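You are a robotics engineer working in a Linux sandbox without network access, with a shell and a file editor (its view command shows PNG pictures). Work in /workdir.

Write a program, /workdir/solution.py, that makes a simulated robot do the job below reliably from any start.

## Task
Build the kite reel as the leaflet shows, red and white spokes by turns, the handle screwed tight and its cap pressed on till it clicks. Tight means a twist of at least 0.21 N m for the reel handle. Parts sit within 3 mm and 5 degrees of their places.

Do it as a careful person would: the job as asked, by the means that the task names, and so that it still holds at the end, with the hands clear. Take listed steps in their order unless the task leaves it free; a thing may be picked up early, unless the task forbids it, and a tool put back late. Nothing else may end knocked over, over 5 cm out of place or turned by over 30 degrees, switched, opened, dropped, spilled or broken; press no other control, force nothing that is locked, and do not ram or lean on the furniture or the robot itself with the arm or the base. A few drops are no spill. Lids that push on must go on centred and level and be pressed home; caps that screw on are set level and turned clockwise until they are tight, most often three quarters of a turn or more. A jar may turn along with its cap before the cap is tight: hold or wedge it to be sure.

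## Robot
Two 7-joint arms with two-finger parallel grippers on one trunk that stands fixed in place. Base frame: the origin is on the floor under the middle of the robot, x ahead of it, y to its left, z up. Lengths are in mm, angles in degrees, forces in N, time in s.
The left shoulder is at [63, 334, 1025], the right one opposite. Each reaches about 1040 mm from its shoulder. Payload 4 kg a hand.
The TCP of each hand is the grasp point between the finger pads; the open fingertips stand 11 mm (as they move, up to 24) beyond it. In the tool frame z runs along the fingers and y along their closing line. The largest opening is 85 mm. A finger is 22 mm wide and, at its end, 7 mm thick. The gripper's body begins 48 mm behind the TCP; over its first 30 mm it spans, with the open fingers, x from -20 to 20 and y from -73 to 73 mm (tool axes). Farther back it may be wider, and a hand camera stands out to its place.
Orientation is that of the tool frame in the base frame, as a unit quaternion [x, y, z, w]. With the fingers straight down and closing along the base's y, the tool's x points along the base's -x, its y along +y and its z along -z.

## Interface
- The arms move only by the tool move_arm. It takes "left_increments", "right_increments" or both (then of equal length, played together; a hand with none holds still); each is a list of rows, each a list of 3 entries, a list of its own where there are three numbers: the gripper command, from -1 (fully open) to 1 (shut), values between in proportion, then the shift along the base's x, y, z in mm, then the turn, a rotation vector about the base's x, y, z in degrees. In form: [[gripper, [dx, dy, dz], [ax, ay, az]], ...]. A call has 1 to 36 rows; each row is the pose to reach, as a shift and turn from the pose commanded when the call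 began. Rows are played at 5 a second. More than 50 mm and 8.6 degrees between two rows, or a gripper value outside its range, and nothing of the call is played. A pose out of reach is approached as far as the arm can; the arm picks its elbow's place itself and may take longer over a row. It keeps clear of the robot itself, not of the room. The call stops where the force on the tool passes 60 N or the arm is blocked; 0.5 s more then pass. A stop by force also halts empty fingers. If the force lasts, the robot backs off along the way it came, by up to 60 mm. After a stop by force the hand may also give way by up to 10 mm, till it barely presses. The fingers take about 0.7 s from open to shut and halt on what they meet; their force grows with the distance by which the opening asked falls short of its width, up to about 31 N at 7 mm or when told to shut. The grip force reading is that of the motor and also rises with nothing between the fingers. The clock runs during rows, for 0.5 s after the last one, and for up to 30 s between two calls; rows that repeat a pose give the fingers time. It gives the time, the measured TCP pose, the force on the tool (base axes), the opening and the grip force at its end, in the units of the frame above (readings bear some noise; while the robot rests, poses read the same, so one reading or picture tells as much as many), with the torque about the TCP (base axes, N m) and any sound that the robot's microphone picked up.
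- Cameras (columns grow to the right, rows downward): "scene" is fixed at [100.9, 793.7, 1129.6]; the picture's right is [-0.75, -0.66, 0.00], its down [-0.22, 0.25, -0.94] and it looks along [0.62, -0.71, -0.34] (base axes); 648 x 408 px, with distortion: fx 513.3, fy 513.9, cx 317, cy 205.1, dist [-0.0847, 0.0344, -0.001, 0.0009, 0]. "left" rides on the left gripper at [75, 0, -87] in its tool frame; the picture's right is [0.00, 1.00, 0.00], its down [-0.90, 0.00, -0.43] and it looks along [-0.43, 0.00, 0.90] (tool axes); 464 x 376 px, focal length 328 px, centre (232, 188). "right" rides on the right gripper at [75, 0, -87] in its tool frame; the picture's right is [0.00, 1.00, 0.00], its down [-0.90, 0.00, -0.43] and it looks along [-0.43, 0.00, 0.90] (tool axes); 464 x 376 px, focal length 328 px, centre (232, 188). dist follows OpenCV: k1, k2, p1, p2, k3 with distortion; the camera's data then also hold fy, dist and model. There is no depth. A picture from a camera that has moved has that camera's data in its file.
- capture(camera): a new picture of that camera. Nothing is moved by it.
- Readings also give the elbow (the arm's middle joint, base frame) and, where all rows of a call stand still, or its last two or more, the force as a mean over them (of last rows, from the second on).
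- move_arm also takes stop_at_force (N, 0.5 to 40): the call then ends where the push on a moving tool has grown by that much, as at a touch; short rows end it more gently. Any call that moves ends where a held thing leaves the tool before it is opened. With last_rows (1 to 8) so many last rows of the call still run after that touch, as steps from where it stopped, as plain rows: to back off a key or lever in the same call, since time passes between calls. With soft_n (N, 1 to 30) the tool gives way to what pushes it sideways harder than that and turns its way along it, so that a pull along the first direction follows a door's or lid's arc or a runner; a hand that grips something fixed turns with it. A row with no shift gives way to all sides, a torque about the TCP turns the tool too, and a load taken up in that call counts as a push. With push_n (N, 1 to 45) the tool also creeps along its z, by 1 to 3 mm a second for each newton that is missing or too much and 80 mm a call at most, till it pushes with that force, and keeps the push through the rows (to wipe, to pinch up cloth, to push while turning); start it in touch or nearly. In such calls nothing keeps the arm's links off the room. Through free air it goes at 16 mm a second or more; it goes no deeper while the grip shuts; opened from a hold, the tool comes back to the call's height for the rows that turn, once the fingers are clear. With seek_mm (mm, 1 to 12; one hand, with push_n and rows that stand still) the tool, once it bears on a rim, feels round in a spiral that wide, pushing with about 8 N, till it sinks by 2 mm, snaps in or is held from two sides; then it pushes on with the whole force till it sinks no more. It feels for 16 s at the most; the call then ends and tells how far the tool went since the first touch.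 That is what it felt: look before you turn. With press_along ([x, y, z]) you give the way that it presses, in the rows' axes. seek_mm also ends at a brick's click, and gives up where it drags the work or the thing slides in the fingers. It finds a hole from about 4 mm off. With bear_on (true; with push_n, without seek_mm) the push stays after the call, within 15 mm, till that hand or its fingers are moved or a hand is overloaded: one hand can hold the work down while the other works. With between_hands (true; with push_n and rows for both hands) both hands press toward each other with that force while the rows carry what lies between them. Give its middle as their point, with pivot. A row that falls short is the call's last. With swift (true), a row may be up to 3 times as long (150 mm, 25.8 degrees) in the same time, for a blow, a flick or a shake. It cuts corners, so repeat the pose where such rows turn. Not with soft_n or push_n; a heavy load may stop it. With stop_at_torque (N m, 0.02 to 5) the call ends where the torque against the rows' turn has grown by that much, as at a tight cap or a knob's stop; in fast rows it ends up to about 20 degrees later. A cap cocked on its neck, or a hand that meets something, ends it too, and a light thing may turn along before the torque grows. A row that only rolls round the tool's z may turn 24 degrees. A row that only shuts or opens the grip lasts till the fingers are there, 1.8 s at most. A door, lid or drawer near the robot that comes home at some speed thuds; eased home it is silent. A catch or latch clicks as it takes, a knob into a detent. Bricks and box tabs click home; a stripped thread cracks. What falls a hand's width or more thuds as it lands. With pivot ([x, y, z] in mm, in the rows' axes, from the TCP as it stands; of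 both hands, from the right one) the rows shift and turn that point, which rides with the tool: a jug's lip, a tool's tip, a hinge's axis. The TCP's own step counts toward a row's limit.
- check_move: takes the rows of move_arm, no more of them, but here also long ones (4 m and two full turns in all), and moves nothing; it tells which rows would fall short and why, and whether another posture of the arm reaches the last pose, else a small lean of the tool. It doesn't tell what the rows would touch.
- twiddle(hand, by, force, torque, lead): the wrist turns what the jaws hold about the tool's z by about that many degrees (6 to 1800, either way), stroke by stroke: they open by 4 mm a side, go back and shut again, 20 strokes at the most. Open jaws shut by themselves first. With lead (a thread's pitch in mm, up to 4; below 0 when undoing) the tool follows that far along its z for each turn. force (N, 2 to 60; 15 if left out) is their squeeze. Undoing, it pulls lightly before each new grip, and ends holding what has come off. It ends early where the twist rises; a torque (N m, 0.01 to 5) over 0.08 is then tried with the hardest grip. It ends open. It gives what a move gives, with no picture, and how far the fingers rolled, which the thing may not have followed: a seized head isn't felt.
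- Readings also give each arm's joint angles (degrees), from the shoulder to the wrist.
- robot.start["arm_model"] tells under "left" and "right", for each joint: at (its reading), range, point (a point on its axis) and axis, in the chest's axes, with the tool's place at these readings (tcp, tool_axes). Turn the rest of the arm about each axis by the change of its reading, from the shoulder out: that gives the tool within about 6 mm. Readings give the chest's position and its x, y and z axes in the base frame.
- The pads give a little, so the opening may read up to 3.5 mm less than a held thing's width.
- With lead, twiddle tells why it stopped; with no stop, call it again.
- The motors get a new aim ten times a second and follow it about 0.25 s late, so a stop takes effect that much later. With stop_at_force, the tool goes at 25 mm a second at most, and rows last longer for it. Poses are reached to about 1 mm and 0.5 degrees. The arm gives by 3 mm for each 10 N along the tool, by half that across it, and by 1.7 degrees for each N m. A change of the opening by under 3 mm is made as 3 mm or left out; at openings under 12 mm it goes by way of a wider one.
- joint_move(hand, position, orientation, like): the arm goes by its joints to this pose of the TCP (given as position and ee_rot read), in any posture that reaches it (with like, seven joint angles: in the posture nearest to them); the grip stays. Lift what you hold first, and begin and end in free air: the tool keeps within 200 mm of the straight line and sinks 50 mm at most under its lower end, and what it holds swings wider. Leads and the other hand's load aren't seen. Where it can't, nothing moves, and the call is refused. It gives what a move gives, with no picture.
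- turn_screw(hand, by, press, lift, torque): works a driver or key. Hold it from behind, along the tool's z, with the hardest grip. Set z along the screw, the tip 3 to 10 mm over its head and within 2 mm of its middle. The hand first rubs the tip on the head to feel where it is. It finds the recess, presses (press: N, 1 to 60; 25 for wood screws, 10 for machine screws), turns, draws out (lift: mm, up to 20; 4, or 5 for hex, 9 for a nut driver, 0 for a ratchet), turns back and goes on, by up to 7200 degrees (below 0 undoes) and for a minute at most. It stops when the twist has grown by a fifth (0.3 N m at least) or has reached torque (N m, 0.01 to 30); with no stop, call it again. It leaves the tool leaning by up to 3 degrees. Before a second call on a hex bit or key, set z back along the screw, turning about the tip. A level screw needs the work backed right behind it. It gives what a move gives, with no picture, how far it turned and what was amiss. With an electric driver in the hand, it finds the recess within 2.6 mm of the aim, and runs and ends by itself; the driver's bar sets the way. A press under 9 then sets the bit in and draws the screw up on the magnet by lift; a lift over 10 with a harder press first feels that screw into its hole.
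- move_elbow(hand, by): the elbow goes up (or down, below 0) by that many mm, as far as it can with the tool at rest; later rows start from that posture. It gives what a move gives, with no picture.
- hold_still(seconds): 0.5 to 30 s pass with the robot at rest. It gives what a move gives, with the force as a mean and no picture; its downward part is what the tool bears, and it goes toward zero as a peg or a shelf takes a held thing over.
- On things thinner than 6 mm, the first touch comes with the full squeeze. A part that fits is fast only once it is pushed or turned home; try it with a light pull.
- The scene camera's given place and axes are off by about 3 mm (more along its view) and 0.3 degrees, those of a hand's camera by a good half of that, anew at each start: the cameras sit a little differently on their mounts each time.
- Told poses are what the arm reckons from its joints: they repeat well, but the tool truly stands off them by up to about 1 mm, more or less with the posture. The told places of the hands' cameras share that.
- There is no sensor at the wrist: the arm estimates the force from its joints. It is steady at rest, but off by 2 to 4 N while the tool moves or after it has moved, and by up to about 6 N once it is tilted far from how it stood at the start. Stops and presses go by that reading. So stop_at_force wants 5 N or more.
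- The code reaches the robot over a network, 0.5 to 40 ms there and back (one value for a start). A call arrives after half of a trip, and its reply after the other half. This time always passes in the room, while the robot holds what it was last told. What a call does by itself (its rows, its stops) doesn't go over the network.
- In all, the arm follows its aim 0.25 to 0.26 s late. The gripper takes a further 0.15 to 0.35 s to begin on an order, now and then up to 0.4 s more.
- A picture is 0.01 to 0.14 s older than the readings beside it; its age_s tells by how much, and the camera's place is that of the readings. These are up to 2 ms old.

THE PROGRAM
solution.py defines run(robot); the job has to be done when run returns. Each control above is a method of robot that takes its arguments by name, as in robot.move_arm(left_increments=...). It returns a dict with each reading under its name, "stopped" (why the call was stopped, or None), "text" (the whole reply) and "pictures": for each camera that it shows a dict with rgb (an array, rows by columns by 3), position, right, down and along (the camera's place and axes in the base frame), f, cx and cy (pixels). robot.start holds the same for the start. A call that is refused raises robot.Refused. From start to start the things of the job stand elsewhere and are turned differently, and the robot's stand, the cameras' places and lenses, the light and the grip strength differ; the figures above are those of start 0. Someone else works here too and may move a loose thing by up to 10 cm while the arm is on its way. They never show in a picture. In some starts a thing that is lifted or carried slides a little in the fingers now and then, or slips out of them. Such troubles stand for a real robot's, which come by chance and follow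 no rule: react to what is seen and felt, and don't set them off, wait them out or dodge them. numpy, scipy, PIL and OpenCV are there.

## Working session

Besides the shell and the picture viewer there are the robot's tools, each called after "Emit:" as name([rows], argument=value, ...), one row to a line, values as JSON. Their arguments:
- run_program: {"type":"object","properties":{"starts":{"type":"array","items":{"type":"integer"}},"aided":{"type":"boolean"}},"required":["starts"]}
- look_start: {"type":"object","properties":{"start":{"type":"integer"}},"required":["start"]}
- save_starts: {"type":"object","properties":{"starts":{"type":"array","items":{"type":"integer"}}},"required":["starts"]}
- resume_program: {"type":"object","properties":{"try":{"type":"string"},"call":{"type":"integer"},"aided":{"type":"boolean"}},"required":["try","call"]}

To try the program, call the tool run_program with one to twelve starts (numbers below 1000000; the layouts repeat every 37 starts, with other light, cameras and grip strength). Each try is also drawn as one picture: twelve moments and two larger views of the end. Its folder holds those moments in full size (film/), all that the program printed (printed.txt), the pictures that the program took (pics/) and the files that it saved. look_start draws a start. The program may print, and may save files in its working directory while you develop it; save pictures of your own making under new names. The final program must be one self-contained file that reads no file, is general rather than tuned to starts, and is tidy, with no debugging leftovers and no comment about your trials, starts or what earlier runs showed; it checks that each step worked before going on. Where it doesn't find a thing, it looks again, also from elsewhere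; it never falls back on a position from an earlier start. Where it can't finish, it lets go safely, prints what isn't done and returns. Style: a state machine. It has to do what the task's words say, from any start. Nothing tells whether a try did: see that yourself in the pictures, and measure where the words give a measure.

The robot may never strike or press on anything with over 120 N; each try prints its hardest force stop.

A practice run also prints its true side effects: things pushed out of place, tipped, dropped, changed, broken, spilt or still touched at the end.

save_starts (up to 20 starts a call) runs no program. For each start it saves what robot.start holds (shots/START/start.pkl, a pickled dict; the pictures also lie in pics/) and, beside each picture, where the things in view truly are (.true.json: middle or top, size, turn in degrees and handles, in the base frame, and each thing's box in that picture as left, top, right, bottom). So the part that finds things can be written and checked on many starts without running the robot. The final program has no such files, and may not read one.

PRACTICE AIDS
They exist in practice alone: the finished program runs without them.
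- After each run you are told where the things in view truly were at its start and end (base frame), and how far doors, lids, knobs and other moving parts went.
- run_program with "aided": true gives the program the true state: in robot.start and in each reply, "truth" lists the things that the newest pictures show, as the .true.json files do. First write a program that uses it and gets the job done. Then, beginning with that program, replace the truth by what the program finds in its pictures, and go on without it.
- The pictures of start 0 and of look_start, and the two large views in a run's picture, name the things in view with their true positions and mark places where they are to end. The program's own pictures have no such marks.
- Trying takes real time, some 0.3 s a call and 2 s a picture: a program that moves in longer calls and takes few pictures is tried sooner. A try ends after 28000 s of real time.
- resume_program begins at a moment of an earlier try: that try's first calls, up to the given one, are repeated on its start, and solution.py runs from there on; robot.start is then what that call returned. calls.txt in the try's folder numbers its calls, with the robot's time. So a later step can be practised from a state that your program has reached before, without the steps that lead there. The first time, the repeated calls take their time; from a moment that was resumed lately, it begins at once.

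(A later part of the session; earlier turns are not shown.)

Emit:
run_program(starts=[47,51,52,56,57,59,62,67], aided=true)

```text
start 47: the program ran to its end; ended at 775 s after 447 calls; force stops 0; side effects: none; picture: runs/032_start47/film.png
truly, at the start (base frame, mm): reel disc with axle middle [632.0, 109.0, 813.0], turned -89.0 degrees; reel hub middle [578.0, 290.0, 776.0], turned -135.0 degrees; drilled reel disc middle [697.0, -127.0, 757.0], turned -96.0 degrees; ball bearing middle [590.0, 383.0, 748.0], turned 2.0 degrees; brass collar middle [558.0, 423.0, 750.0], turned -89.0 degrees; red spoke middle [642.0, 485.0, 787.0], turned -89.0 degrees; white spoke middle [643.0, 437.0, 787.0], turned -89.0 degrees; red spoke middle [644.0, 293.0, 787.0], turned -89.0 degrees; white spoke middle [643.0, 389.0, 787.0], turned -89.0 degrees; red spoke middle [644.0, 341.0, 787.0], turned -89.0 degrees; white spoke middle [645.0, 245.0, 787.0], turned -89.0 degrees; reel handle middle [618.0, -282.0, 760.0], turned -94.0 degrees; handle cap middle [508.0, -299.0, 749.0], turned -134.0 degrees; reel parts board middle [682.0, 110.0, 745.0], turned -89.0 degrees
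truly, at the end (base frame, mm): reel disc with axle middle [574.0, 8.0, 813.0], turned 129.0 degrees; reel hub middle [574.0, 8.0, 791.0], turned 54.0 degrees; drilled reel disc middle [574.0, 8.0, 837.0], turned 69.0 degrees; ball bearing middle [574.0, 8.0, 851.0], turned -155.0 degrees; brass collar middle [574.0, 8.0, 862.0], turned 84.0 degrees; red spoke middle [597.0, 66.0, 791.0], turned 69.0 degrees; white spoke middle [535.0, 57.0, 791.0], turned 69.0 degrees; red spoke middle [513.0, -1.0, 791.0], turned 144.0 degrees; white spoke middle [636.0, 18.0, 791.0], turned 54.0 degrees; red spoke middle [613.0, -40.0, 791.0], turned 130.0 degrees; white spoke middle [552.0, -49.0, 791.0], turned 129.0 degrees; reel handle middle [574.0, 8.0, 917.0], turned -120.0 degrees; handle cap middle [574.0, 8.0, 966.0], turned -52.0 degrees
[572.0, 7.0, 813.0]), (172.0, [572.0, 7.0, 918.0])]
   #360 follow_reel True 0.90 [572.7   6.5 743.8] -51.8 err[-0.3 -0.5 -0.7] lean 0.0/0 spin 0.2
   #360 seat_miss handle 0.26 0.2
   #360 handle_height 0.2 -18.7 free 0.12 [(128.0, [573.0, 7.0, 813.0]), (-87.0, [573.0, 7.0, 917.0])]
== handle tight #360 t=627 real=1321
   #369 stay {'push_n': 28.0, 'bear_on': True, 'press_along': [0, 0, -1]} [592.3 -73.5 859.8] F [-7.1 -4.7 27.4]
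   #369 hold_reel [592.3 -73.5 859.8] F [-7.1 -4.7 27.4]
   #370 grip_handle J7 -86 grip 29.0
   #371 twist (41, 6.0, 0.29) True J7 -77 T 0.04
   #372 twist (35, 6.0, 0.48) True J7 -62 T 0.01
   #374 follow_reel True 0.94 [573.3   7.6 743.9] -51.4 err[ 0.3 -0.4 -0.6] lean 0.0/0 spin 0.6
   #374 seat_miss handle 0.66 -0.0
   #374 handle_height -0.0 0.4 free 0.19 [(128.0, [573.0, 8.0, 813.0]), (-111.0, [573.0, 8.0, 917.0])]
   #377 grip_handle J7 -130 grip 29.1
   #378 twist (41, 6.0, 0.29) True J7 -118 T 0.11
   #379 twist (35, 6.0, 0.48) True J7 -110 T -0.04
   #381 follow_reel True 0.97 [574.1   8.1 744.4] -51.4 err[ 0.1  0.1 -0.1] lean 0.0/0 spin -0.4
   #381 seat_miss handle 0.40 -0.0
   #381 handle_height -0.0 -0.0 free 0.08 [(129.0, [574.0, 8.0, 813.0]), (-120.0, [574.0, 8.0, 917.0])]
== cap set on #386 t=671 real=1496
   #394 study cap err[0.7 0.9 0. ] lean 23.9/24
   #401 pick right cap at [ 508.1 -302.3  766.3] tilt 12 J7 17 gap 31.7 hold [ 3.  0. 25.] err[0.5 0.5 0.4] lean 22.9/24
   #405 measure_hold x [-1.2  1.2  0.9  0.2  0.  -0.8] judge 0.26 -> 0.73 hold [ 1.8  1.1 25.9] err[ 0.8  0.6 -0.3] lean 0.6/2
   #409 put_down [534.4 170.3 769.7] [543.4 166.  744. ]
   #409 study cap err[1.1 0.9 0.5] lean 0.0/0
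   #421 pick left cap at [542.9 164.9 770.5] tilt 0 J7 -40 gap 31.7 hold [ 0.1  0.  25.7] err[-0.1  0.1  0.3] lean 0.3/0
   #424 measure_hold x [ 0.2  0.5 -0.5 -0.   0.   0. ] judge 0.50 -> 0.56 hold [ 0.1  0.  25.7] err[-0.2  0.3 -0. ] lean 0.2/0
   #424 follow_reel True 0.88 [573.7   8.1 744.3] -51.2 err[-0.3  0.1 -0.2] lean 0.0/0 spin -0.2
   #430 insert depth 0.8 F [-3.   3.   4.5]
   #433 follow_reel True 0.85 [574.1   8.  744.3] -51.3 err[ 0.1  0.  -0.2] lean 0.0/0 spin -0.3
   #433 seat_miss cap 0.87 2.1
== cap pressed home #433 t=752 real=1635
      #441 ['heard: snap']
   #441 stay {'push_n': 20.0} [574.    8.2 998.2] F [-2.7  1.5 19.8]
   #445 follow_reel True 0.84 [574.    7.9 744.1] -51.3 err[ 0.  -0.1 -0.4] lean 0.0/0 spin -0.3
   #445 seat_miss cap 0.87 0.7
the kite reel is built
end #447 t=775 real=1674

start 51: the program ran to its end; ended at 741 s after 449 calls; force stops 0; side effects: none; picture: runs/032_start51/film.png
truly, at the start (base frame, mm): reel disc with axle middle [629.0, 117.0, 813.0], turned -90.0 degrees; reel hub middle [746.0, 567.0, 767.0], turned 58.0 degrees; drilled reel disc middle [694.0, -112.0, 757.0], turned 13.0 degrees; ball bearing middle [601.0, 377.0, 748.0], turned -41.0 degrees; brass collar middle [538.0, 345.0, 750.0], turned -59.0 degrees; red spoke middle [646.0, 492.0, 787.0], turned -90.0 degrees; white spoke middle [646.0, 444.0, 787.0], turned -90.0 degrees; red spoke middle [645.0, 300.0, 787.0], turned -90.0 degrees; white spoke middle [645.0, 396.0, 787.0], turned -90.0 degrees; red spoke middle [645.0, 348.0, 787.0], turned -90.0 degrees; white spoke middle [645.0, 252.0, 787.0], turned -90.0 degrees; reel handle middle [684.0, -263.0, 760.0], turned -100.0 degrees; handle cap middle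 [621.0, -311.0, 752.0], turned 66.0 degrees; reel parts board middle [679.0, 116.0, 745.0], turned -90.0 degrees
truly, at the end (base frame, mm): reel disc with axle middle [633.0, 120.0, 813.0], turned -100.0 degrees; reel hub middle [633.0, 120.0, 791.0], turned 22.0 degrees; drilled reel disc middle [633.0, 120.0, 837.0], turned 20.0 degrees; ball bearing middle [632.0, 120.0, 851.0], turned -65.0 degrees; brass collar middle [632.0, 120.0, 862.0], turned -84.0 degrees; red spoke middle [574.0, 99.0, 791.0], turned -160.0 degrees; white spoke middle [622.0, 59.0, 791.0], turned -161.0 degrees; red spoke middle [680.0, 80.0, 791.0], turned -70.0 degrees; white spoke middle [585.0, 160.0, 791.0], turned -161.0 degrees; red spoke middle [644.0, 181.0, 791.0], turned 169.0 degrees; white spoke middle [691.0, 140.0, 791.0], turned -101.0 degrees; reel handle middle [633.0, 120.0, 917.0], turned -32.0 degrees; handle cap middle [633.0, 120.0, 966.0], turned 101.0 degrees
truly, parts that move: meter cupboard door turns from 0 (shut) to 105 (open) degrees: 0 at the start, 0 to 0 on the way, 0 at the end
w_reel True 0.90 [631.3 117.9 744.4] -40.4 err[ 0.3 -0.1 -0.1] lean 0.0/0 spin -0.4
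   #363 seat_miss handle 0.26 -0.2
   #363 handle_height -0.2 -5.0 free -0.14 [(-100.0, [631.0, 118.0, 813.0]), (115.0, [631.0, 118.0, 918.0])]
== handle tight #363 t=592 real=1202
   #372 stay {'push_n': 28.0, 'bear_on': True, 'press_along': [0, 0, -1]} [644.9  38.  858.8] F [-5.7 -3.4 28.5]
   #372 hold_reel [644.9  38.  858.8] F [-5.7 -3.4 28.5]
   #373 grip_handle J7 -91 grip 37.7
   #374 twist (41, 6.0, 0.29) True J7 -68 T 0.02
   #375 twist (35, 6.0, 0.48) False J7 -36 T 0.02
   #376 twist (65, 22.0, 0.48) False J7 8 T 0.26
   #378 follow_reel True 0.84 [632.5 118.7 743.8] -39.4 err[ 1.5  0.7 -0.7] lean 0.0/0 spin 0.6
   #378 seat_miss handle 0.42 -0.1
   #378 handle_height -0.1 0.9 free -0.02 [(-100.0, [631.0, 118.0, 813.0]), (-12.0, [631.0, 118.0, 917.0])]
   #382 grip_handle J7 -107 grip 38.1
   #383 twist (41, 6.0, 0.29) True J7 -100 T -0.25
   #384 twist (35, 6.0, 0.48) True J7 -73 T -0.22
   #386 follow_reel True 0.86 [633.6 120.3 743.9] -40.2 err[ 0.6  0.3 -0.6] lean 0.0/0 spin -0.2
   #386 seat_miss handle 0.34 -0.3
   #386 handle_height -0.3 -0.8 free 0.07 [(-100.0, [633.0, 120.0, 813.0]), (-32.0, [632.0, 119.0, 917.0])]
== cap set on #391 t=644 real=1441
   #399 study cap err[0.1 0.2 0.5] lean 0.0/0
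   #406 pick right cap at [ 621.1 -310.4  769.8] tilt 0 J7 -5 gap 31.9 hold [ 0.1  0.  25.7] err[ 0.3 -0.4 -0.4] lean 0.1/1
   #408 measure_hold x [-0.  -0.8  0.1  0.1  0.  -0. ] judge 0.42 -> 0.65 hold [ 0.1 -0.8 25.8] err[0.4 1.2 0.2] lean 0.4/1
   #412 put_down [541.5 -41.5 770.2] [541.4 -40.7 744. ]
   #412 study cap err[0.5 0.3 0.5] lean 0.0/0
   #422 pick left cap at [542.9 -42.4 770.2] tilt 0 J7 19 gap 31.7 hold [-0.2  0.  25.5] err[ 1.8 -1.4  0.2] lean 0.3/0
   #424 measure_hold x [-0.2  0.   0.4  0.   0.   0. ] judge 0.65 -> 0.65 hold [-0.2  0.  25.5] err[ 1.7 -0.3  1. ] lean 0.2/0
   #424 follow_reel True 0.89 [633.4 120.  743.5] -40.2 err[ 0.4  0.  -1. ] lean 0.0/0 spin -0.2
   #432 insert depth 2.0 F [ 1.3 -3.3  4.8]
   #435 follow_reel True 0.87 [633.5 120.1 743.9] -40.1 err[ 0.5  0.1 -0.6] lean 0.0/0 spin -0.1
   #435 seat_miss cap 0.90 0.9
== cap pressed home #435 t=720 real=1575
      #443 ['heard: snap']
   #443 stay {'push_n': 20.0} [633.4 119.7 999.1] F [ 0.2 -1.6 19.5]
   #447 follow_reel True 0.88 [633.7 120.3 743.6] -40.0 err[ 0.7  0.3 -0.9] lean 0.0/0 spin -0.0
   #447 seat_miss cap 0.89 -0.5
the kite reel is built
end #449 t=741 real=1611

start 52: the program ran to its end; ended at 704 s after 412 calls; force stops 0; side effects: none; picture: runs/032_start52/film.png
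truly, at the start (base frame, mm): reel disc with axle middle [683.0, 228.0, 813.0], turned -95.0 degrees; reel hub middle [696.0, 664.0, 767.0], turned 91.0 degrees; drilled reel disc middle [619.0, 5.0, 757.0], turned -173.0 degrees; ball bearing middle [593.0, 447.0, 748.0], turned 29.0 degrees; brass collar middle [588.0, 493.0, 750.0], turned 130.0 degrees; red spoke middle [662.0, 588.0, 787.0], turned -89.0 degrees; white spoke middle [663.0, 540.0, 787.0], turned -89.0 degrees; red spoke middle [664.0, 396.0, 787.0], turned -89.0 degrees; white spoke middle [663.0, 492.0, 787.0], turned -89.0 degrees; red spoke middle [664.0, 444.0, 787.0], turned -89.0 degrees; white spoke middle [665.0, 348.0, 787.0], turned -89.0 degrees; reel handle middle [751.0, -13.0, 760.0], turned -112.0 degrees; handle cap middle [594.0, -142.0, 752.0], turned -123.0 degrees
truly, at the end (base frame, mm): reel disc with axle middle [684.0, 238.0, 813.0], turned 107.0 degrees; drilled reel disc middle [684.0, 238.0, 837.0], turned 47.0 degrees; ball bearing middle [684.0, 238.0, 851.0], turned 167.0 degrees; red spoke middle [666.0, 297.0, 791.0], turned 17.0 degrees; red spoke middle [642.0, 193.0, 791.0], turned 63.0 degrees; white spoke middle [726.0, 283.0, 791.0], turned 48.0 degrees; red spoke middle [745.0, 224.0, 791.0], turned 63.0 degrees; white spoke middle [703.0, 179.0, 791.0], turned 152.0 degrees; reel handle middle [684.0, 238.0, 917.0], turned 123.0 degrees; handle cap middle [684.0, 238.0, 968.0], turned -91.0 degrees
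truly, parts that move: meter cupboard door turns from 0 (shut) to 105 (open) degrees: 0 at the start, 0 to 0 on the way, 0 at the end
.10 [(-104.0, [683.0, 236.0, 813.0]), (68.0, [683.0, 236.0, 918.0])]
   #351 follow_reel True 0.91 [683.  236.4 743.5] -13.5 err[ 0.   0.4 -1. ] lean 0.0/0 spin -0.5
   #351 seat_miss handle 0.50 -0.0
   #351 handle_height -0.0 -29.6 free 0.14 [(107.0, [683.0, 236.0, 813.0]), (157.0, [683.0, 236.0, 917.0])]
== handle tight #351 t=597 real=1336
   #358 travel right [-39.8  58.6 -49.6  69.8  95.1  79.2  73.1] want [-17.8  51.1   0.   69.4  61.1  52.7  78.6]
   #361 stay {'push_n': 28.0, 'bear_on': True, 'press_along': [0, 0, -1]} [674.2 156.2 858.7] F [-8.4 -9.8 26.3]
   #361 hold_reel [674.2 156.2 858.7] F [-8.4 -9.8 26.3]
   #362 grip_handle J7 -98 grip 33.0
   #363 twist (41, 6.0, 0.29) True J7 -79 T -0.08
   #364 twist (35, 6.0, 0.48) True J7 -74 T -0.18
   #366 follow_reel True 0.91 [684.  237.6 743.5] -13.3 err[-0.   0.6 -1. ] lean 0.0/0 spin -0.3
   #366 seat_miss handle 0.45 -0.3
   #366 handle_height -0.3 0.2 free 0.11 [(107.0, [684.0, 237.0, 813.0]), (128.0, [684.0, 237.0, 917.0])]
   #369 grip_handle J7 -130 grip 33.1
   #370 twist (41, 6.0, 0.29) True J7 -128 T -0.21
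   #371 twist (35, 6.0, 0.48) True J7 -125 T -0.16
   #373 follow_reel True 0.81 [684.3 238.  743.5] -13.0 err[ 0.3  0.  -1. ] lean 0.0/0 spin -0.0
   #373 seat_miss handle 0.27 -0.4
   #373 handle_height -0.4 0.3 free 0.06 [(107.0, [684.0, 238.0, 813.0]), (123.0, [684.0, 238.0, 917.0])]
== cap set on #378 t=646 real=1530
   #378 study cap err[0.3 0.2 0.5] lean 0.0/0
      #380 left hand would fall short: row 15 (row 15: joint 7 at its end (1 is at the shoulder); short by 9.0 mm and 161.0 degrees; another posture of the arm reaches the last pose)
      #382 joint_move
   #388 pick left cap at [ 591.7 -138.7  769.5] tilt 12 J7 4 gap 31.2 hold [-0.9  0.  25.2] err[-0.2 -0.6  0.2] lean 0.4/0
   #391 measure_hold x [ 0.2 -0.9  0.6 -0.   0.1 -0.2] judge 0.33 -> 0.70 hold [-0.6 -0.9 25.8] err[ 0.8  0.1 -0.1] lean 0.1/0
   #391 follow_reel True 0.83 [684.8 238.4 743.8] -13.2 err[ 0.8  0.4 -0.7] lean 0.0/0 spin -0.2
   #396 insert depth 1.5 F [-0.8  1.1  3.5]
      #397 ['heard: snap']
   #399 follow_reel True 0.83 [684.5 238.  743.9] -12.9 err[ 0.5 -0.  -0.6] lean 0.0/0 spin 0.1
   #399 seat_miss cap 0.91 0.6
== cap pressed home #399 t=683 real=1608
   #407 stay {'push_n': 20.0} [684.4 237.3 999.8] F [-3.3  1.5 19.9]
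   #411 follow_reel True 0.79 [684.4 238.4 743.8] -13.0 err[ 0.4  0.4 -0.7] lean 0.0/0 spin -0.0
   #411 seat_miss cap 0.90 0.5
the kite reel is built
end #412 t=704 real=1646

start 56: the program ran to its end; ended at 765 s after 450 calls; force stops 0; side effects: none; picture: runs/032_start56/film.png
truly, at the start (base frame, mm): reel disc with axle middle [644.0, 121.0, 813.0], turned -90.0 degrees; reel hub middle [507.0, 61.0, 767.0], turned -167.0 degrees; drilled reel disc middle [737.0, -111.0, 757.0], turned -166.0 degrees; ball bearing middle [574.0, 361.0, 748.0], turned -90.0 degrees; brass collar middle [594.0, 414.0, 750.0], turned -93.0 degrees; red spoke middle [659.0, 496.0, 787.0], turned -90.0 degrees; white spoke middle [659.0, 448.0, 787.0], turned -90.0 degrees; red spoke middle [659.0, 304.0, 787.0], turned -90.0 degrees; white spoke middle [659.0, 400.0, 787.0], turned -90.0 degrees; red spoke middle [659.0, 352.0, 787.0], turned -90.0 degrees; white spoke middle [659.0, 256.0, 787.0], turned -90.0 degrees; reel handle middle [724.0, -292.0, 760.0], turned -145.0 degrees; handle cap middle [608.0, -282.0, 752.0], turned -128.0 degrees
truly, at the end (base frame, mm): reel disc with axle middle [654.0, 135.0, 813.0], turned 94.0 degrees; reel hub middle [655.0, 135.0, 791.0], turned -54.0 degrees; drilled reel disc middle [654.0, 135.0, 837.0], turned 34.0 degrees; ball bearing middle [654.0, 135.0, 851.0], turned 65.0 degrees; brass collar middle [654.0, 136.0, 862.0], turned 60.0 degrees; red spoke middle [705.0, 170.0, 791.0], turned 34.0 degrees; white spoke middle [650.0, 197.0, 791.0], turned 33.0 degrees; red spoke middle [599.0, 163.0, 791.0], turned 124.0 degrees; white spoke middle [710.0, 109.0, 791.0], turned 34.0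 degrees; red spoke middle [659.0, 74.0, 791.0], turned 4.0 degrees; white spoke middle [603.0, 101.0, 791.0], turned 94.0 degrees; reel handle middle [654.0, 135.0, 917.0], turned 17.0 degrees; handle cap middle [654.0, 135.0, 966.0], turned -109.0 degrees
 813.0]), (-27.0, [652.0, 133.0, 918.0])]
   #373 follow_reel True 0.96 [652.8 133.7 744.4] -26.2 err[-0.2 -0.3 -0.1] lean 0.0/0 spin -0.2
   #373 seat_miss handle 0.49 -0.1
   #373 handle_height -0.1 21.5 free 0.05 [(94.0, [653.0, 134.0, 813.0]), (63.0, [653.0, 134.0, 917.0])]
== handle tight #373 t=626 real=1386
   #382 stay {'push_n': 28.0, 'bear_on': True, 'press_along': [0, 0, -1]} [665.8  53.2 858.6] F [-1.4 -5.3 27.6]
   #382 hold_reel [665.8  53.2 858.6] F [-1.4 -5.3 27.6]
   #383 grip_handle J7 -93 grip 39.2
   #384 twist (41, 6.0, 0.29) True J7 -66 T -0.28
   #385 twist (35, 6.0, 0.48) True J7 -50 T -0.26
   #387 follow_reel True 0.88 [653.7 134.7 744.2] -25.9 err[-0.3 -0.3 -0.3] lean 0.0/0 spin 0.1
   #387 seat_miss handle 0.69 -0.2
   #387 handle_height -0.2 0.3 free -0.04 [(94.0, [654.0, 135.0, 813.0]), (21.0, [654.0, 135.0, 917.0])]
   #389 grip_handle J7 -126 grip 38.8
   #390 twist (41, 6.0, 0.29) True J7 -120 T -0.48
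   #391 twist (35, 6.0, 0.48) True J7 -116 T -0.09
   #393 follow_reel True 0.92 [654.3 135.3 744.2] -25.7 err[ 0.3 -0.7 -0.3] lean 0.0/0 spin 0.3
   #393 seat_miss handle 0.43 -0.3
   #393 handle_height -0.3 0.2 free 0.08 [(94.0, [654.0, 136.0, 813.0]), (17.0, [654.0, 136.0, 917.0])]
== cap set on #398 t=674 real=1575
   #398 study cap err[-0.1 -0.9  0.5] lean 0.0/0
   #405 pick right cap at [ 607.3 -282.3  769.3] tilt 0 J7 -18 gap 31.6 hold [ 0.7 -0.  25.3] err[ 0.1 -0.3 -0.5] lean 0.0/0
   #410 measure_hold x [-0.7  0.1  0.5  0.   0.   0. ] judge 0.63 -> 0.67 hold [ 0.7 -0.  25.3] err[ 0.8 -0.8 -0.4] lean 0.1/0
   #414 put_down [555.9 -25.8 769.3] [556.5 -25.1 744. ]
   #414 study cap err[ 0.6 -0.5  0.5] lean 0.0/0
   #424 pick left cap at [554.8 -24.9 769.5] tilt 0 J7 10 gap 31.6 hold [ 0.7  0.  24.7] err[-0.7 -0.2  0.3] lean 0.1/0
   #426 measure_hold x [-0.5  0.3  0.1  0.   0.   0. ] judge 0.62 -> 0.72 hold [ 0.7  0.  24.7] err[0.  0.3 0.7] lean 0.1/0
   #426 follow_reel True 0.90 [653.9 135.2 744.3] -26.0 err[-0.1  0.2 -0.2] lean 0.0/0 spin -0.0
   #433 insert depth 1.4 F [-0.3  1.8  7.8]
   #436 follow_reel True 0.85 [653.8 135.1 744.5] -25.9 err[-0.2  0.1 -0. ] lean 0.0/0 spin 0.1
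   #436 seat_miss cap 0.91 1.4
== cap pressed home #436 t=744 real=1702
      #444 ['heard: snap']
   #444 stay {'push_n': 20.0} [653.7 135.5 998.6] F [-2.4  1.9 19.7]
   #448 follow_reel True 0.84 [654.2 135.2 744.3] -25.9 err[ 0.2  0.2 -0.2] lean 0.0/0 spin 0.1
   #448 seat_miss cap 0.89 0.2
the kite reel is built
end #450 t=765 real=1756

start 57: the program ran to its end; ended at 660 s after 404 calls; force stops 0; side effects: none; picture: runs/032_start57/film.png
truly, at the start (base frame, mm): reel disc with axle middle [638.0, 130.0, 813.0], turned -176.0 degrees; reel hub middle [514.0, 150.0, 776.0], turned 147.0 degrees; drilled reel disc middle [748.0, -121.0, 757.0], turned -58.0 degrees; ball bearing middle [558.0, 350.0, 748.0], turned -89.0 degrees; brass collar middle [557.0, 425.0, 750.0], turned -89.0 degrees; red spoke middle [641.0, 487.0, 787.0], turned -89.0 degrees; white spoke middle [642.0, 439.0, 787.0], turned -89.0 degrees; red spoke middle [644.0, 295.0, 787.0], turned -89.0 degrees; white spoke middle [642.0, 391.0, 787.0], turned -89.0 degrees; red spoke middle [643.0, 343.0, 787.0], turned -89.0 degrees; white spoke middle [645.0, 247.0, 787.0], turned -89.0 degrees; reel handle middle [676.0, -314.0, 760.0], turned 81.0 degrees; handle cap middle [584.0, -143.0, 752.0], turned -11.0 degrees; reel parts board middle [682.0, 112.0, 745.0], turned -89.0 degrees
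truly, at the end (base frame, mm): reel disc with axle middle [640.0, 130.0, 813.0], turned 36.0 degrees; reel hub middle [640.0, 129.0, 791.0], turned 9.0 degrees; drilled reel disc middle [640.0, 130.0, 837.0], turned 156.0 degrees; ball bearing middle [639.0, 130.0, 851.0], turned 97.0 degrees; red spoke middle [633.0, 192.0, 791.0], turned 7.0 degrees; white spoke middle [583.0, 155.0, 791.0], turned 82.0 degrees; red spoke middle [590.0, 93.0, 791.0], turned 141.0 degrees; white spoke middle [690.0, 166.0, 791.0], turned 52.0 degrees; red spoke middle [696.0, 104.0, 791.0], turned 157.0 degrees; white spoke middle [646.0, 68.0, 791.0], turned 157.0 degrees; reel handle middle [640.0, 130.0, 917.0], turned -38.0 degrees; handle cap middle [640.0, 130.0, 968.0], turned 11.0 degrees
.5
   #326 seat_miss handle 0.40 1.6
   #326 handle_height 1.6 -0.3 free -0.15 [(-177.0, [638.0, 127.0, 813.0]), (162.0, [638.0, 127.0, 919.0])]
   #334 follow_reel True 0.87 [638.2 127.2 743.7] 3.4 err[ 0.2  0.2 -0.8] lean 0.0/0 spin 0.4
   #334 seat_miss handle 0.40 0.5
   #334 handle_height 0.5 -0.1 free -0.05 [(-177.0, [638.0, 127.0, 813.0]), (-107.0, [638.0, 127.0, 918.0])]
   #341 follow_reel True 0.87 [637.8 127.8 744.1] -24.7 err[-0.2 -0.2 -0.4] lean 0.0/0 spin 0.3
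   #341 seat_miss handle 0.39 -0.1
   #341 handle_height -0.1 -28.2 free -0.15 [(35.0, [638.0, 128.0, 813.0]), (-13.0, [638.0, 128.0, 917.0])]
== handle tight #341 t=557 real=1178
   #351 stay {'push_n': 28.0, 'bear_on': True, 'press_along': [0, 0, -1]} [651.2  47.3 859.3] F [-7.5 -6.4 27.4]
   #351 hold_reel [651.2  47.3 859.3] F [-7.5 -6.4 27.4]
   #352 grip_handle J7 -88 grip 32.7
   #353 twist (41, 6.0, 0.29) True J7 -76 T -0.23
   #354 twist (35, 6.0, 0.48) True J7 -65 T -0.29
   #356 follow_reel True 0.77 [638.4 129.2 744. ] -24.0 err[-0.6  0.2 -0.5] lean 0.0/0 spin -0.0
   #356 seat_miss handle 0.23 -0.3
   #356 handle_height -0.3 0.7 free -0.06 [(36.0, [639.0, 129.0, 813.0]), (-38.0, [639.0, 129.0, 917.0])]
   #359 grip_handle J7 -130 grip 32.5
   #360 twist (41, 6.0, 0.29) True J7 -128 T -0.37
   #361 twist (35, 6.0, 0.48) True J7 -120 T -0.47
   #363 follow_reel True 0.79 [639.1 129.6 744.1] -24.0 err[-0.9 -0.4 -0.4] lean 0.0/0 spin 0.0
   #363 seat_miss handle 0.20 -0.4
   #363 handle_height -0.4 0.0 free -0.14 [(36.0, [640.0, 130.0, 813.0]), (-38.0, [640.0, 130.0, 917.0])]
== cap set on #368 t=606 real=1369
   #368 study cap err[-0.  -0.3  0.5] lean 0.0/0
   #377 pick left cap at [ 580.1 -139.6  770.2] tilt 12 J7 21 gap 31.6 hold [-0.2  0.  25.6] err[-0.2 -0.1  1.6] lean 0.2/0
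   #379 measure_hold x [ 0.  -0.1  0.3  0.1  0.1  0. ] judge 0.60 -> 0.60 hold [-0.2  0.  25.6] err[-0.4  0.4  1. ] lean 0.2/0
   #379 follow_reel True 0.80 [639.3 129.9 744.2] -24.1 err[-0.7 -0.1 -0.3] lean 0.0/0 spin -0.1
   #387 insert depth 1.7 F [-0.5 -1.1  5.4]
   #390 follow_reel True 0.84 [639.2 129.9 744.3] -24.0 err[-0.8 -0.1 -0.2] lean 0.0/0 spin -0.0
   #390 seat_miss cap 0.90 1.3
== cap pressed home #390 t=638 real=1446
      #397 ['heard: snap']
   #398 stay {'push_n': 20.0} [ 639.2  130.3 1000.1] F [-3.2  0.5 19.2]
   #402 follow_reel True 0.82 [639.2 130.1 744.2] -24.2 err[-0.8  0.1 -0.3] lean 0.0/0 spin -0.2
   #402 seat_miss cap 0.87 1.1
the kite reel is built
end #404 t=660 real=1491

start 59: the program ran to its end; ended at 714 s after 419 calls; force stops 0; side effects: none; picture: runs/032_start59/film.png
truly, at the start (base frame, mm): reel disc with axle middle [707.0, 136.0, 813.0], turned 87.0 degrees; reel hub middle [579.0, 65.0, 776.0], turned 50.0 degrees; drilled reel disc middle [624.0, -78.0, 757.0], turned -20.0 degrees; ball bearing middle [549.0, 350.0, 748.0], turned -136.0 degrees; brass collar middle [528.0, 397.0, 750.0], turned -100.0 degrees; red spoke middle [653.0, 495.0, 787.0], turned -90.0 degrees; white spoke middle [653.0, 447.0, 787.0], turned -90.0 degrees; red spoke middle [653.0, 303.0, 787.0], turned -90.0 degrees; white spoke middle [653.0, 399.0, 787.0], turned -90.0 degrees; red spoke middle [653.0, 351.0, 787.0], turned -90.0 degrees; white spoke middle [653.0, 255.0, 787.0], turned -90.0 degrees; reel handle middle [657.0, -249.0, 760.0], turned 86.0 degrees; handle cap middle [538.0, -269.0, 752.0], turned 87.0 degrees; reel parts board middle [688.0, 120.0, 745.0], turned -90.0 degrees
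truly, at the end (base frame, mm): reel disc with axle middle [677.0, 130.0, 813.0], turned -65.0 degrees; reel hub middle [677.0, 130.0, 791.0], turned -82.0 degrees; drilled reel disc middle [677.0, 130.0, 837.0], turned 175.0 degrees; ball bearing middle [677.0, 130.0, 851.0], turned 83.0 degrees; red spoke middle [651.0, 186.0, 791.0], turned 25.0 degrees; white spoke middle [615.0, 135.0, 791.0], turned 100.0 degrees; red spoke middle [641.0, 79.0, 791.0], turned 146.0 degrees; white spoke middle [713.0, 181.0, 791.0], turned 55.0 degrees; red spoke middle [738.0, 125.0, 791.0], turned 55.0 degrees; white spoke middle [703.0, 74.0, 791.0], turned 85.0 degrees; reel handle middle [677.0, 130.0, 917.0], turned -21.0 degrees; handle cap middle [677.0, 130.0, 966.0], turned 113.0 degrees
4.0, 128.0, 813.0]), (-79.0, [674.0, 128.0, 918.0])]
   #340 follow_reel True 0.95 [675.8 127.8 743.7] -5.5 err[ 0.8 -0.2 -0.8] lean 0.0/0 spin 0.5
   #340 seat_miss handle 0.38 0.2
   #340 handle_height 0.2 -26.1 free 0.03 [(-66.0, [675.0, 128.0, 813.0]), (12.0, [675.0, 128.0, 917.0])]
== handle tight #340 t=574 real=1291
   #348 stay {'push_n': 28.0, 'bear_on': True, 'press_along': [0, 0, -1]} [686.9  47.4 859.2] F [-7.3 -3.7 26.5]
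   #348 hold_reel [686.9  47.4 859.2] F [-7.3 -3.7 26.5]
   #349 grip_handle J7 -105 grip 42.6
   #350 twist (41, 6.0, 0.29) True J7 -91 T -0.31
   #351 twist (35, 6.0, 0.48) True J7 -82 T -0.30
   #353 follow_reel True 0.85 [676.8 129.  744. ] -4.7 err[ 0.8  0.  -0.5] lean 0.0/0 spin 0.3
   #353 seat_miss handle 0.28 -0.0
   #353 handle_height -0.0 0.8 free -0.04 [(-65.0, [676.0, 129.0, 813.0]), (-11.0, [676.0, 129.0, 917.0])]
   #356 grip_handle J7 -132 grip 42.6
   #357 twist (41, 6.0, 0.29) True J7 -128 T -0.29
   #358 twist (35, 6.0, 0.48) True J7 -117 T -0.37
   #360 follow_reel True 0.92 [677.4 130.  743.7] -4.7 err[ 0.4  0.  -0.8] lean 0.0/0 spin 0.3
   #360 seat_miss handle 0.28 -0.2
   #360 handle_height -0.2 0.0 free -0.01 [(-65.0, [677.0, 130.0, 813.0]), (-21.0, [677.0, 130.0, 917.0])]
== cap set on #365 t=620 real=1478
   #373 study cap err[0.4 0.5 0.5] lean 0.0/0
   #380 pick right cap at [ 538.5 -267.8  770. ] tilt 0 J7 -19 gap 32.0 hold [ 0.1 -0.  25.4] err[0.6 0.2 0.1] lean 0.1/0
   #382 measure_hold x [-0.4 -0.3  0.4  0.   0.  -0. ] judge 0.65 -> 0.66 hold [ 0.1 -0.  25.4] err[1.1 0.4 0.3] lean 0.3/0
   #386 put_down [551.  -26.1 770. ] [551.4 -26.  744. ]
   #386 study cap err[1.  0.9 0.5] lean 0.0/0
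   #396 pick left cap at [547.2 -24.1 769.5] tilt 12 J7 1 gap 31.2 hold [-0.5 -0.  25.1] err[ 0.3 -0.4  0.4] lean 0.1/0
   #398 measure_hold x [-0.5 -0.1  0.3  0.   0.   0. ] judge 0.60 -> 0.62 hold [-0.5 -0.  25.1] err[ 0.7 -0.3  0.5] lean 0.3/0
   #398 follow_reel True 0.78 [677.6 129.8 744. ] -4.7 err[ 0.6 -0.2 -0.5] lean 0.0/0 spin 0.3
   #405 insert depth 2.0 F [-0.9  1.   5.9]
   #408 follow_reel True 0.80 [677.9 129.7 744. ] -4.8 err[ 0.9 -0.3 -0.5] lean 0.0/0 spin 0.2
   #408 seat_miss cap 0.86 1.5
== cap pressed home #408 t=694 real=1615
      #413 ['heard: snap']
   #413 stay {'push_n': 20.0} [677.8 130.1 998.4] F [-2.4  1.1 19.8]
   #417 follow_reel True 0.85 [677.8 130.  743.9] -4.7 err[ 0.8 -0.  -0.6] lean 0.0/0 spin 0.3
   #417 seat_miss cap 0.90 0.6
the kite reel is built
end #419 t=714 real=1647

start 62: the program ran to its end; ended at 724 s after 428 calls; force stops 0; side effects: none; picture: runs/032_start62/film.png
truly, at the start (base frame, mm): reel disc with axle middle [698.0, 175.0, 813.0], turned 93.0 degrees; reel hub middle [747.0, 558.0, 776.0], turned 180.0 degrees; drilled reel disc middle [594.0, -47.0, 757.0], turned 10.0 degrees; ball bearing middle [546.0, 453.0, 748.0], turned -98.0 degrees; brass collar middle [595.0, 448.0, 750.0], turned 58.0 degrees; red spoke middle [656.0, 536.0, 787.0], turned -90.0 degrees; white spoke middle [655.0, 488.0, 787.0], turned -90.0 degrees; red spoke middle [655.0, 344.0, 787.0], turned -90.0 degrees; white spoke middle [655.0, 440.0, 787.0], turned -90.0 degrees; red spoke middle [655.0, 392.0, 787.0], turned -90.0 degrees; white spoke middle [654.0, 296.0, 787.0], turned -90.0 degrees; reel handle middle [728.0, -230.0, 760.0], turned 76.0 degrees; handle cap middle [612.0, -243.0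, 752.0], turned 127.0 degrees
truly, at the end (base frame, mm): reel disc with axle middle [642.0, 171.0, 813.0], turned -82.0 degrees; reel hub middle [643.0, 171.0, 791.0], turned -14.0 degrees; drilled reel disc middle [642.0, 171.0, 837.0], turned -143.0 degrees; ball bearing middle [642.0, 171.0, 851.0], turned 57.0 degrees; brass collar middle [643.0, 172.0, 862.0], turned -142.0 degrees; red spoke middle [691.0, 209.0, 791.0], turned 37.0 degrees; white spoke middle [634.0, 233.0, 791.0], turned 38.0 degrees; red spoke middle [585.0, 195.0, 791.0], turned 38.0 degrees; white spoke middle [700.0, 148.0, 791.0], turned 37.0 degrees; red spoke middle [651.0, 110.0, 791.0], turned 7.0 degrees; white spoke middle [594.0, 133.0, 791.0], turned 68.0 degrees; reel handle middle [642.0, 171.0, 917.0], turned 144.0 degrees; handle cap middle [642.0, 171.0, 966.0], turned 150.0 degrees
truly, parts that move: meter cupboard door turns from 0 (shut) to 105 (open) degrees: 0 at the start, 0 to 0 on the way, 0 at the end
, [641.0, 169.0, 918.0])]
   #350 follow_reel True 0.93 [641.6 170.7 743.5] -22.5 err[-0.4  0.7 -1. ] lean 0.0/0 spin -0.5
   #350 seat_miss handle 0.53 -0.1
   #350 handle_height -0.1 10.5 free -0.19 [(-82.0, [642.0, 170.0, 813.0]), (-160.0, [642.0, 170.0, 917.0])]
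== handle tight #350 t=584 real=1280
   #359 stay {'push_n': 28.0, 'bear_on': True, 'press_along': [0, 0, -1]} [660.   93.4 859.2] F [-4.6 -3.4 26.1]
   #359 hold_reel [660.   93.4 859.2] F [-4.6 -3.4 26.1]
   #360 grip_handle J7 -85 grip 42.0
   #361 twist (41, 6.0, 0.29) True J7 -74 T -0.18
   #362 twist (35, 6.0, 0.48) True J7 -52 T -0.28
   #364 follow_reel True 0.84 [641.5 171.4 743.7] -22.1 err[-0.5  0.4 -0.8] lean 0.0/0 spin -0.1
   #364 seat_miss handle 0.58 -0.4
   #364 handle_height -0.4 0.3 free -0.16 [(-82.0, [642.0, 171.0, 813.0]), (164.0, [642.0, 171.0, 917.0])]
   #366 grip_handle J7 -129 grip 41.6
   #367 twist (41, 6.0, 0.29) True J7 -92 T -0.05
   #368 twist (35, 6.0, 0.48) True J7 -90 T -0.45
   #370 follow_reel True 0.89 [642.  172.1 743.8] -22.2 err[ 0.   1.1 -0.7] lean 0.0/0 spin -0.2
   #370 seat_miss handle 0.47 -0.6
   #370 handle_height -0.6 -0.1 free -0.24 [(-82.0, [642.0, 171.0, 813.0]), (144.0, [642.0, 171.0, 917.0])]
== cap set on #375 t=633 real=1506
   #375 study cap err[-0.3 -0.5  0.5] lean 0.0/0
   #384 pick right cap at [ 612.3 -242.7  769.5] tilt 0 J7 -21 gap 32.0 hold [-0.3 -0.  25.3] err[ 0.1  0.3 -0.3] lean 0.1/0
   #389 measure_hold x [-0.1  0.5 -0.3 -0.2  0.  -0. ] judge 0.57 -> 0.70 hold [-0.3 -0.  25.3] err[-0.   0.3  0.1] lean 0.3/0
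   #393 put_down [549.1 -19.8 769.6] [549.  -20.3 744. ]
   #393 study cap err[-0.1  0.2  0.5] lean 0.0/0
   #403 pick left cap at [548.2 -20.7 770. ] tilt 0 J7 12 gap 31.7 hold [ 0.   0.  25.7] err[ 0.1  0.4 -0.2] lean 0.1/0
   #405 measure_hold x [-0.5  0.6  0.3 -0.1  0.  -0. ] judge 0.47 -> 0.64 hold [ 0.   0.  25.7] err[-0.7  0.9 -0.4] lean 0.2/0
   #405 follow_reel True 0.86 [641.6 171.7 743.7] -22.2 err[-0.4  0.7 -0.8] lean 0.0/0 spin -0.2
   #412 insert depth 1.5 F [-0.8 -0.7  4.1]
   #415 follow_reel True 0.76 [641.9 171.7 744. ] -22.3 err[-0.1  0.7 -0.5] lean 0.0/0 spin -0.3
   #415 seat_miss cap 0.88 0.6
== cap pressed home #415 t=704 real=1646
      #423 ['heard: snap']
   #423 stay {'push_n': 20.0} [641.8 172.  998.6] F [-4.3 -0.1 20.6]
   #427 follow_reel True 0.81 [642.  171.7 743.5] -22.5 err[ 0.   0.7 -1. ] lean 0.0/0 spin -0.5
   #427 seat_miss cap 0.89 -0.7
the kite reel is built
end #428 t=724 real=1686

start 67: the program ran to its end; ended at 532 s after 321 calls; force stops 0; side effects: none; picture: runs/032_start67/film.png
truly, at the start (base frame, mm): reel disc with axle middle [736.0, 129.0, 813.0], turned -3.0 degrees; reel hub middle [724.0, 433.0, 776.0], turned 21.0 degrees; drilled reel disc middle [712.0, -98.0, 757.0], turned -126.0 degrees; ball bearing middle [600.0, 340.0, 748.0], turned 178.0 degrees; brass collar middle [531.0, 410.0, 750.0], turned 179.0 degrees; red spoke middle [653.0, 495.0, 787.0], turned -90.0 degrees; white spoke middle [653.0, 447.0, 787.0], turned -90.0 degrees; red spoke middle [653.0, 303.0, 787.0], turned -90.0 degrees; white spoke middle [653.0, 399.0, 787.0], turned -90.0 degrees; red spoke middle [653.0, 351.0, 787.0], turned -90.0 degrees; white spoke middle [653.0, 255.0, 787.0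], turned -90.0 degrees; reel handle middle [606.0, -294.0, 760.0], turned 50.0 degrees; handle cap middle [519.0, -247.0, 752.0], turned 18.0 degrees
truly, at the end (base frame, mm): reel disc with axle middle [633.0, 127.0, 813.0], turned -3.0 degrees; reel hub middle [633.0, 126.0, 791.0], turned -21.0 degrees; drilled reel disc middle [712.0, -98.0, 757.0], turned -126.0 degrees; ball bearing middle [600.0, 340.0, 748.0], turned 178.0 degrees; brass collar middle [531.0, 410.0, 750.0], turned 180.0 degrees; red spoke middle [599.0, 74.0, 791.0], turned -123.0 degrees; white spoke middle [653.0, 447.0, 787.0], turned -90.0 degrees; red spoke middle [1062.0, 228.0, 744.0], turned -171.0 degrees; white spoke middle [873.0, 158.0, 744.0], turned 175.0 degrees; red spoke middle [604.0, 181.0, 791.0], turned -154.0 degrees; white spoke middle [666.0, 179.0, 791.0], turned -63.0 degrees; reel handle middle [609.0, -291.0, 760.0], turned 42.0 degrees; handle cap middle [519.0, -247.0, 752.0], turned 18.0 degrees
dge 0.05 -> 0.18 hold [62.  -4.2 41. ] err[-5.8  0.3 -0.4] lean 8.7/12
white spoke 2: the white spoke does not go home
== white spoke 2 #286 t=492 real=1114
      #287 left hand would fall short: row 14, 15, 16, 17 (row 14: joint 5, 7 at its end (1 is at the shoulder); short by 4.0 mm and 54.0 degrees; another posture of the arm reaches the last pose)
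white spoke 2: it found no way there; nothing moved
== white spoke 2 #290 t=496 real=1127
      #291 left hand would fall short: row 14, 15, 16, 17 (row 14: joint 5, 7 at its end (1 is at the shoulder); short by 5.0 mm and 51.0 degrees; another posture of the arm reaches the last pose)
white spoke 2: it found no way there; nothing moved
== white spoke 2 #294 t=498 real=1134
      #295 left hand would fall short: row 14, 15, 16, 17 (row 14: joint 5, 7 at its end (1 is at the shoulder); short by 5.0 mm and 51.0 degrees; another posture of the arm reaches the last pose)
white spoke 2: it found no way there; nothing moved
== white spoke 2 #298 t=499 real=1140
      #299 left hand would fall short: row 14, 15, 16, 17 (row 14: joint 5, 7 at its end (1 is at the shoulder); short by 5.0 mm and 51.0 degrees; another posture of the arm reaches the last pose)
white spoke 2: it found no way there; nothing moved
== white spoke 2 #302 t=501 real=1148
      #303 left hand would fall short: row 14, 15, 16, 17 (row 14: joint 5, 7 at its end (1 is at the shoulder); short by 5.0 mm and 51.0 degrees; another posture of the arm reaches the last pose)
white spoke 2: it found no way there; nothing moved
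== white spoke 2 #306 t=503 real=1157
      #307 left hand would fall short: row 14, 15, 16, 17 (row 14: joint 5, 7 at its end (1 is at the shoulder); short by 5.0 mm and 51.0 degrees; another posture of the arm reaches the last pose)
white spoke 2: it found no way there; nothing moved
not done: white spoke 2, white spoke 3, drilled disc, ball bearing, brass collar, handle set on, handle run down, handle tight, cap set on, cap pressed home
      #311 left hand would fall short: row 14, 15, 16, 17 (row 14: joint 5, 7 at its end (1 is at the shoulder); short by 4.0 mm and 52.0 degrees; another posture of the arm reaches the last pose)
clearing the left hand: it found no way there; nothing moved
      #318 left hand would fall short: row 15, 16, 17, 18 (row 15: joint 5, 7 at its end (1 is at the shoulder); short by 7.0 mm and 67.0 degrees; another posture of the arm reaches the last pose)
      #320 joint_move
end #321 t=532 real=1214
```

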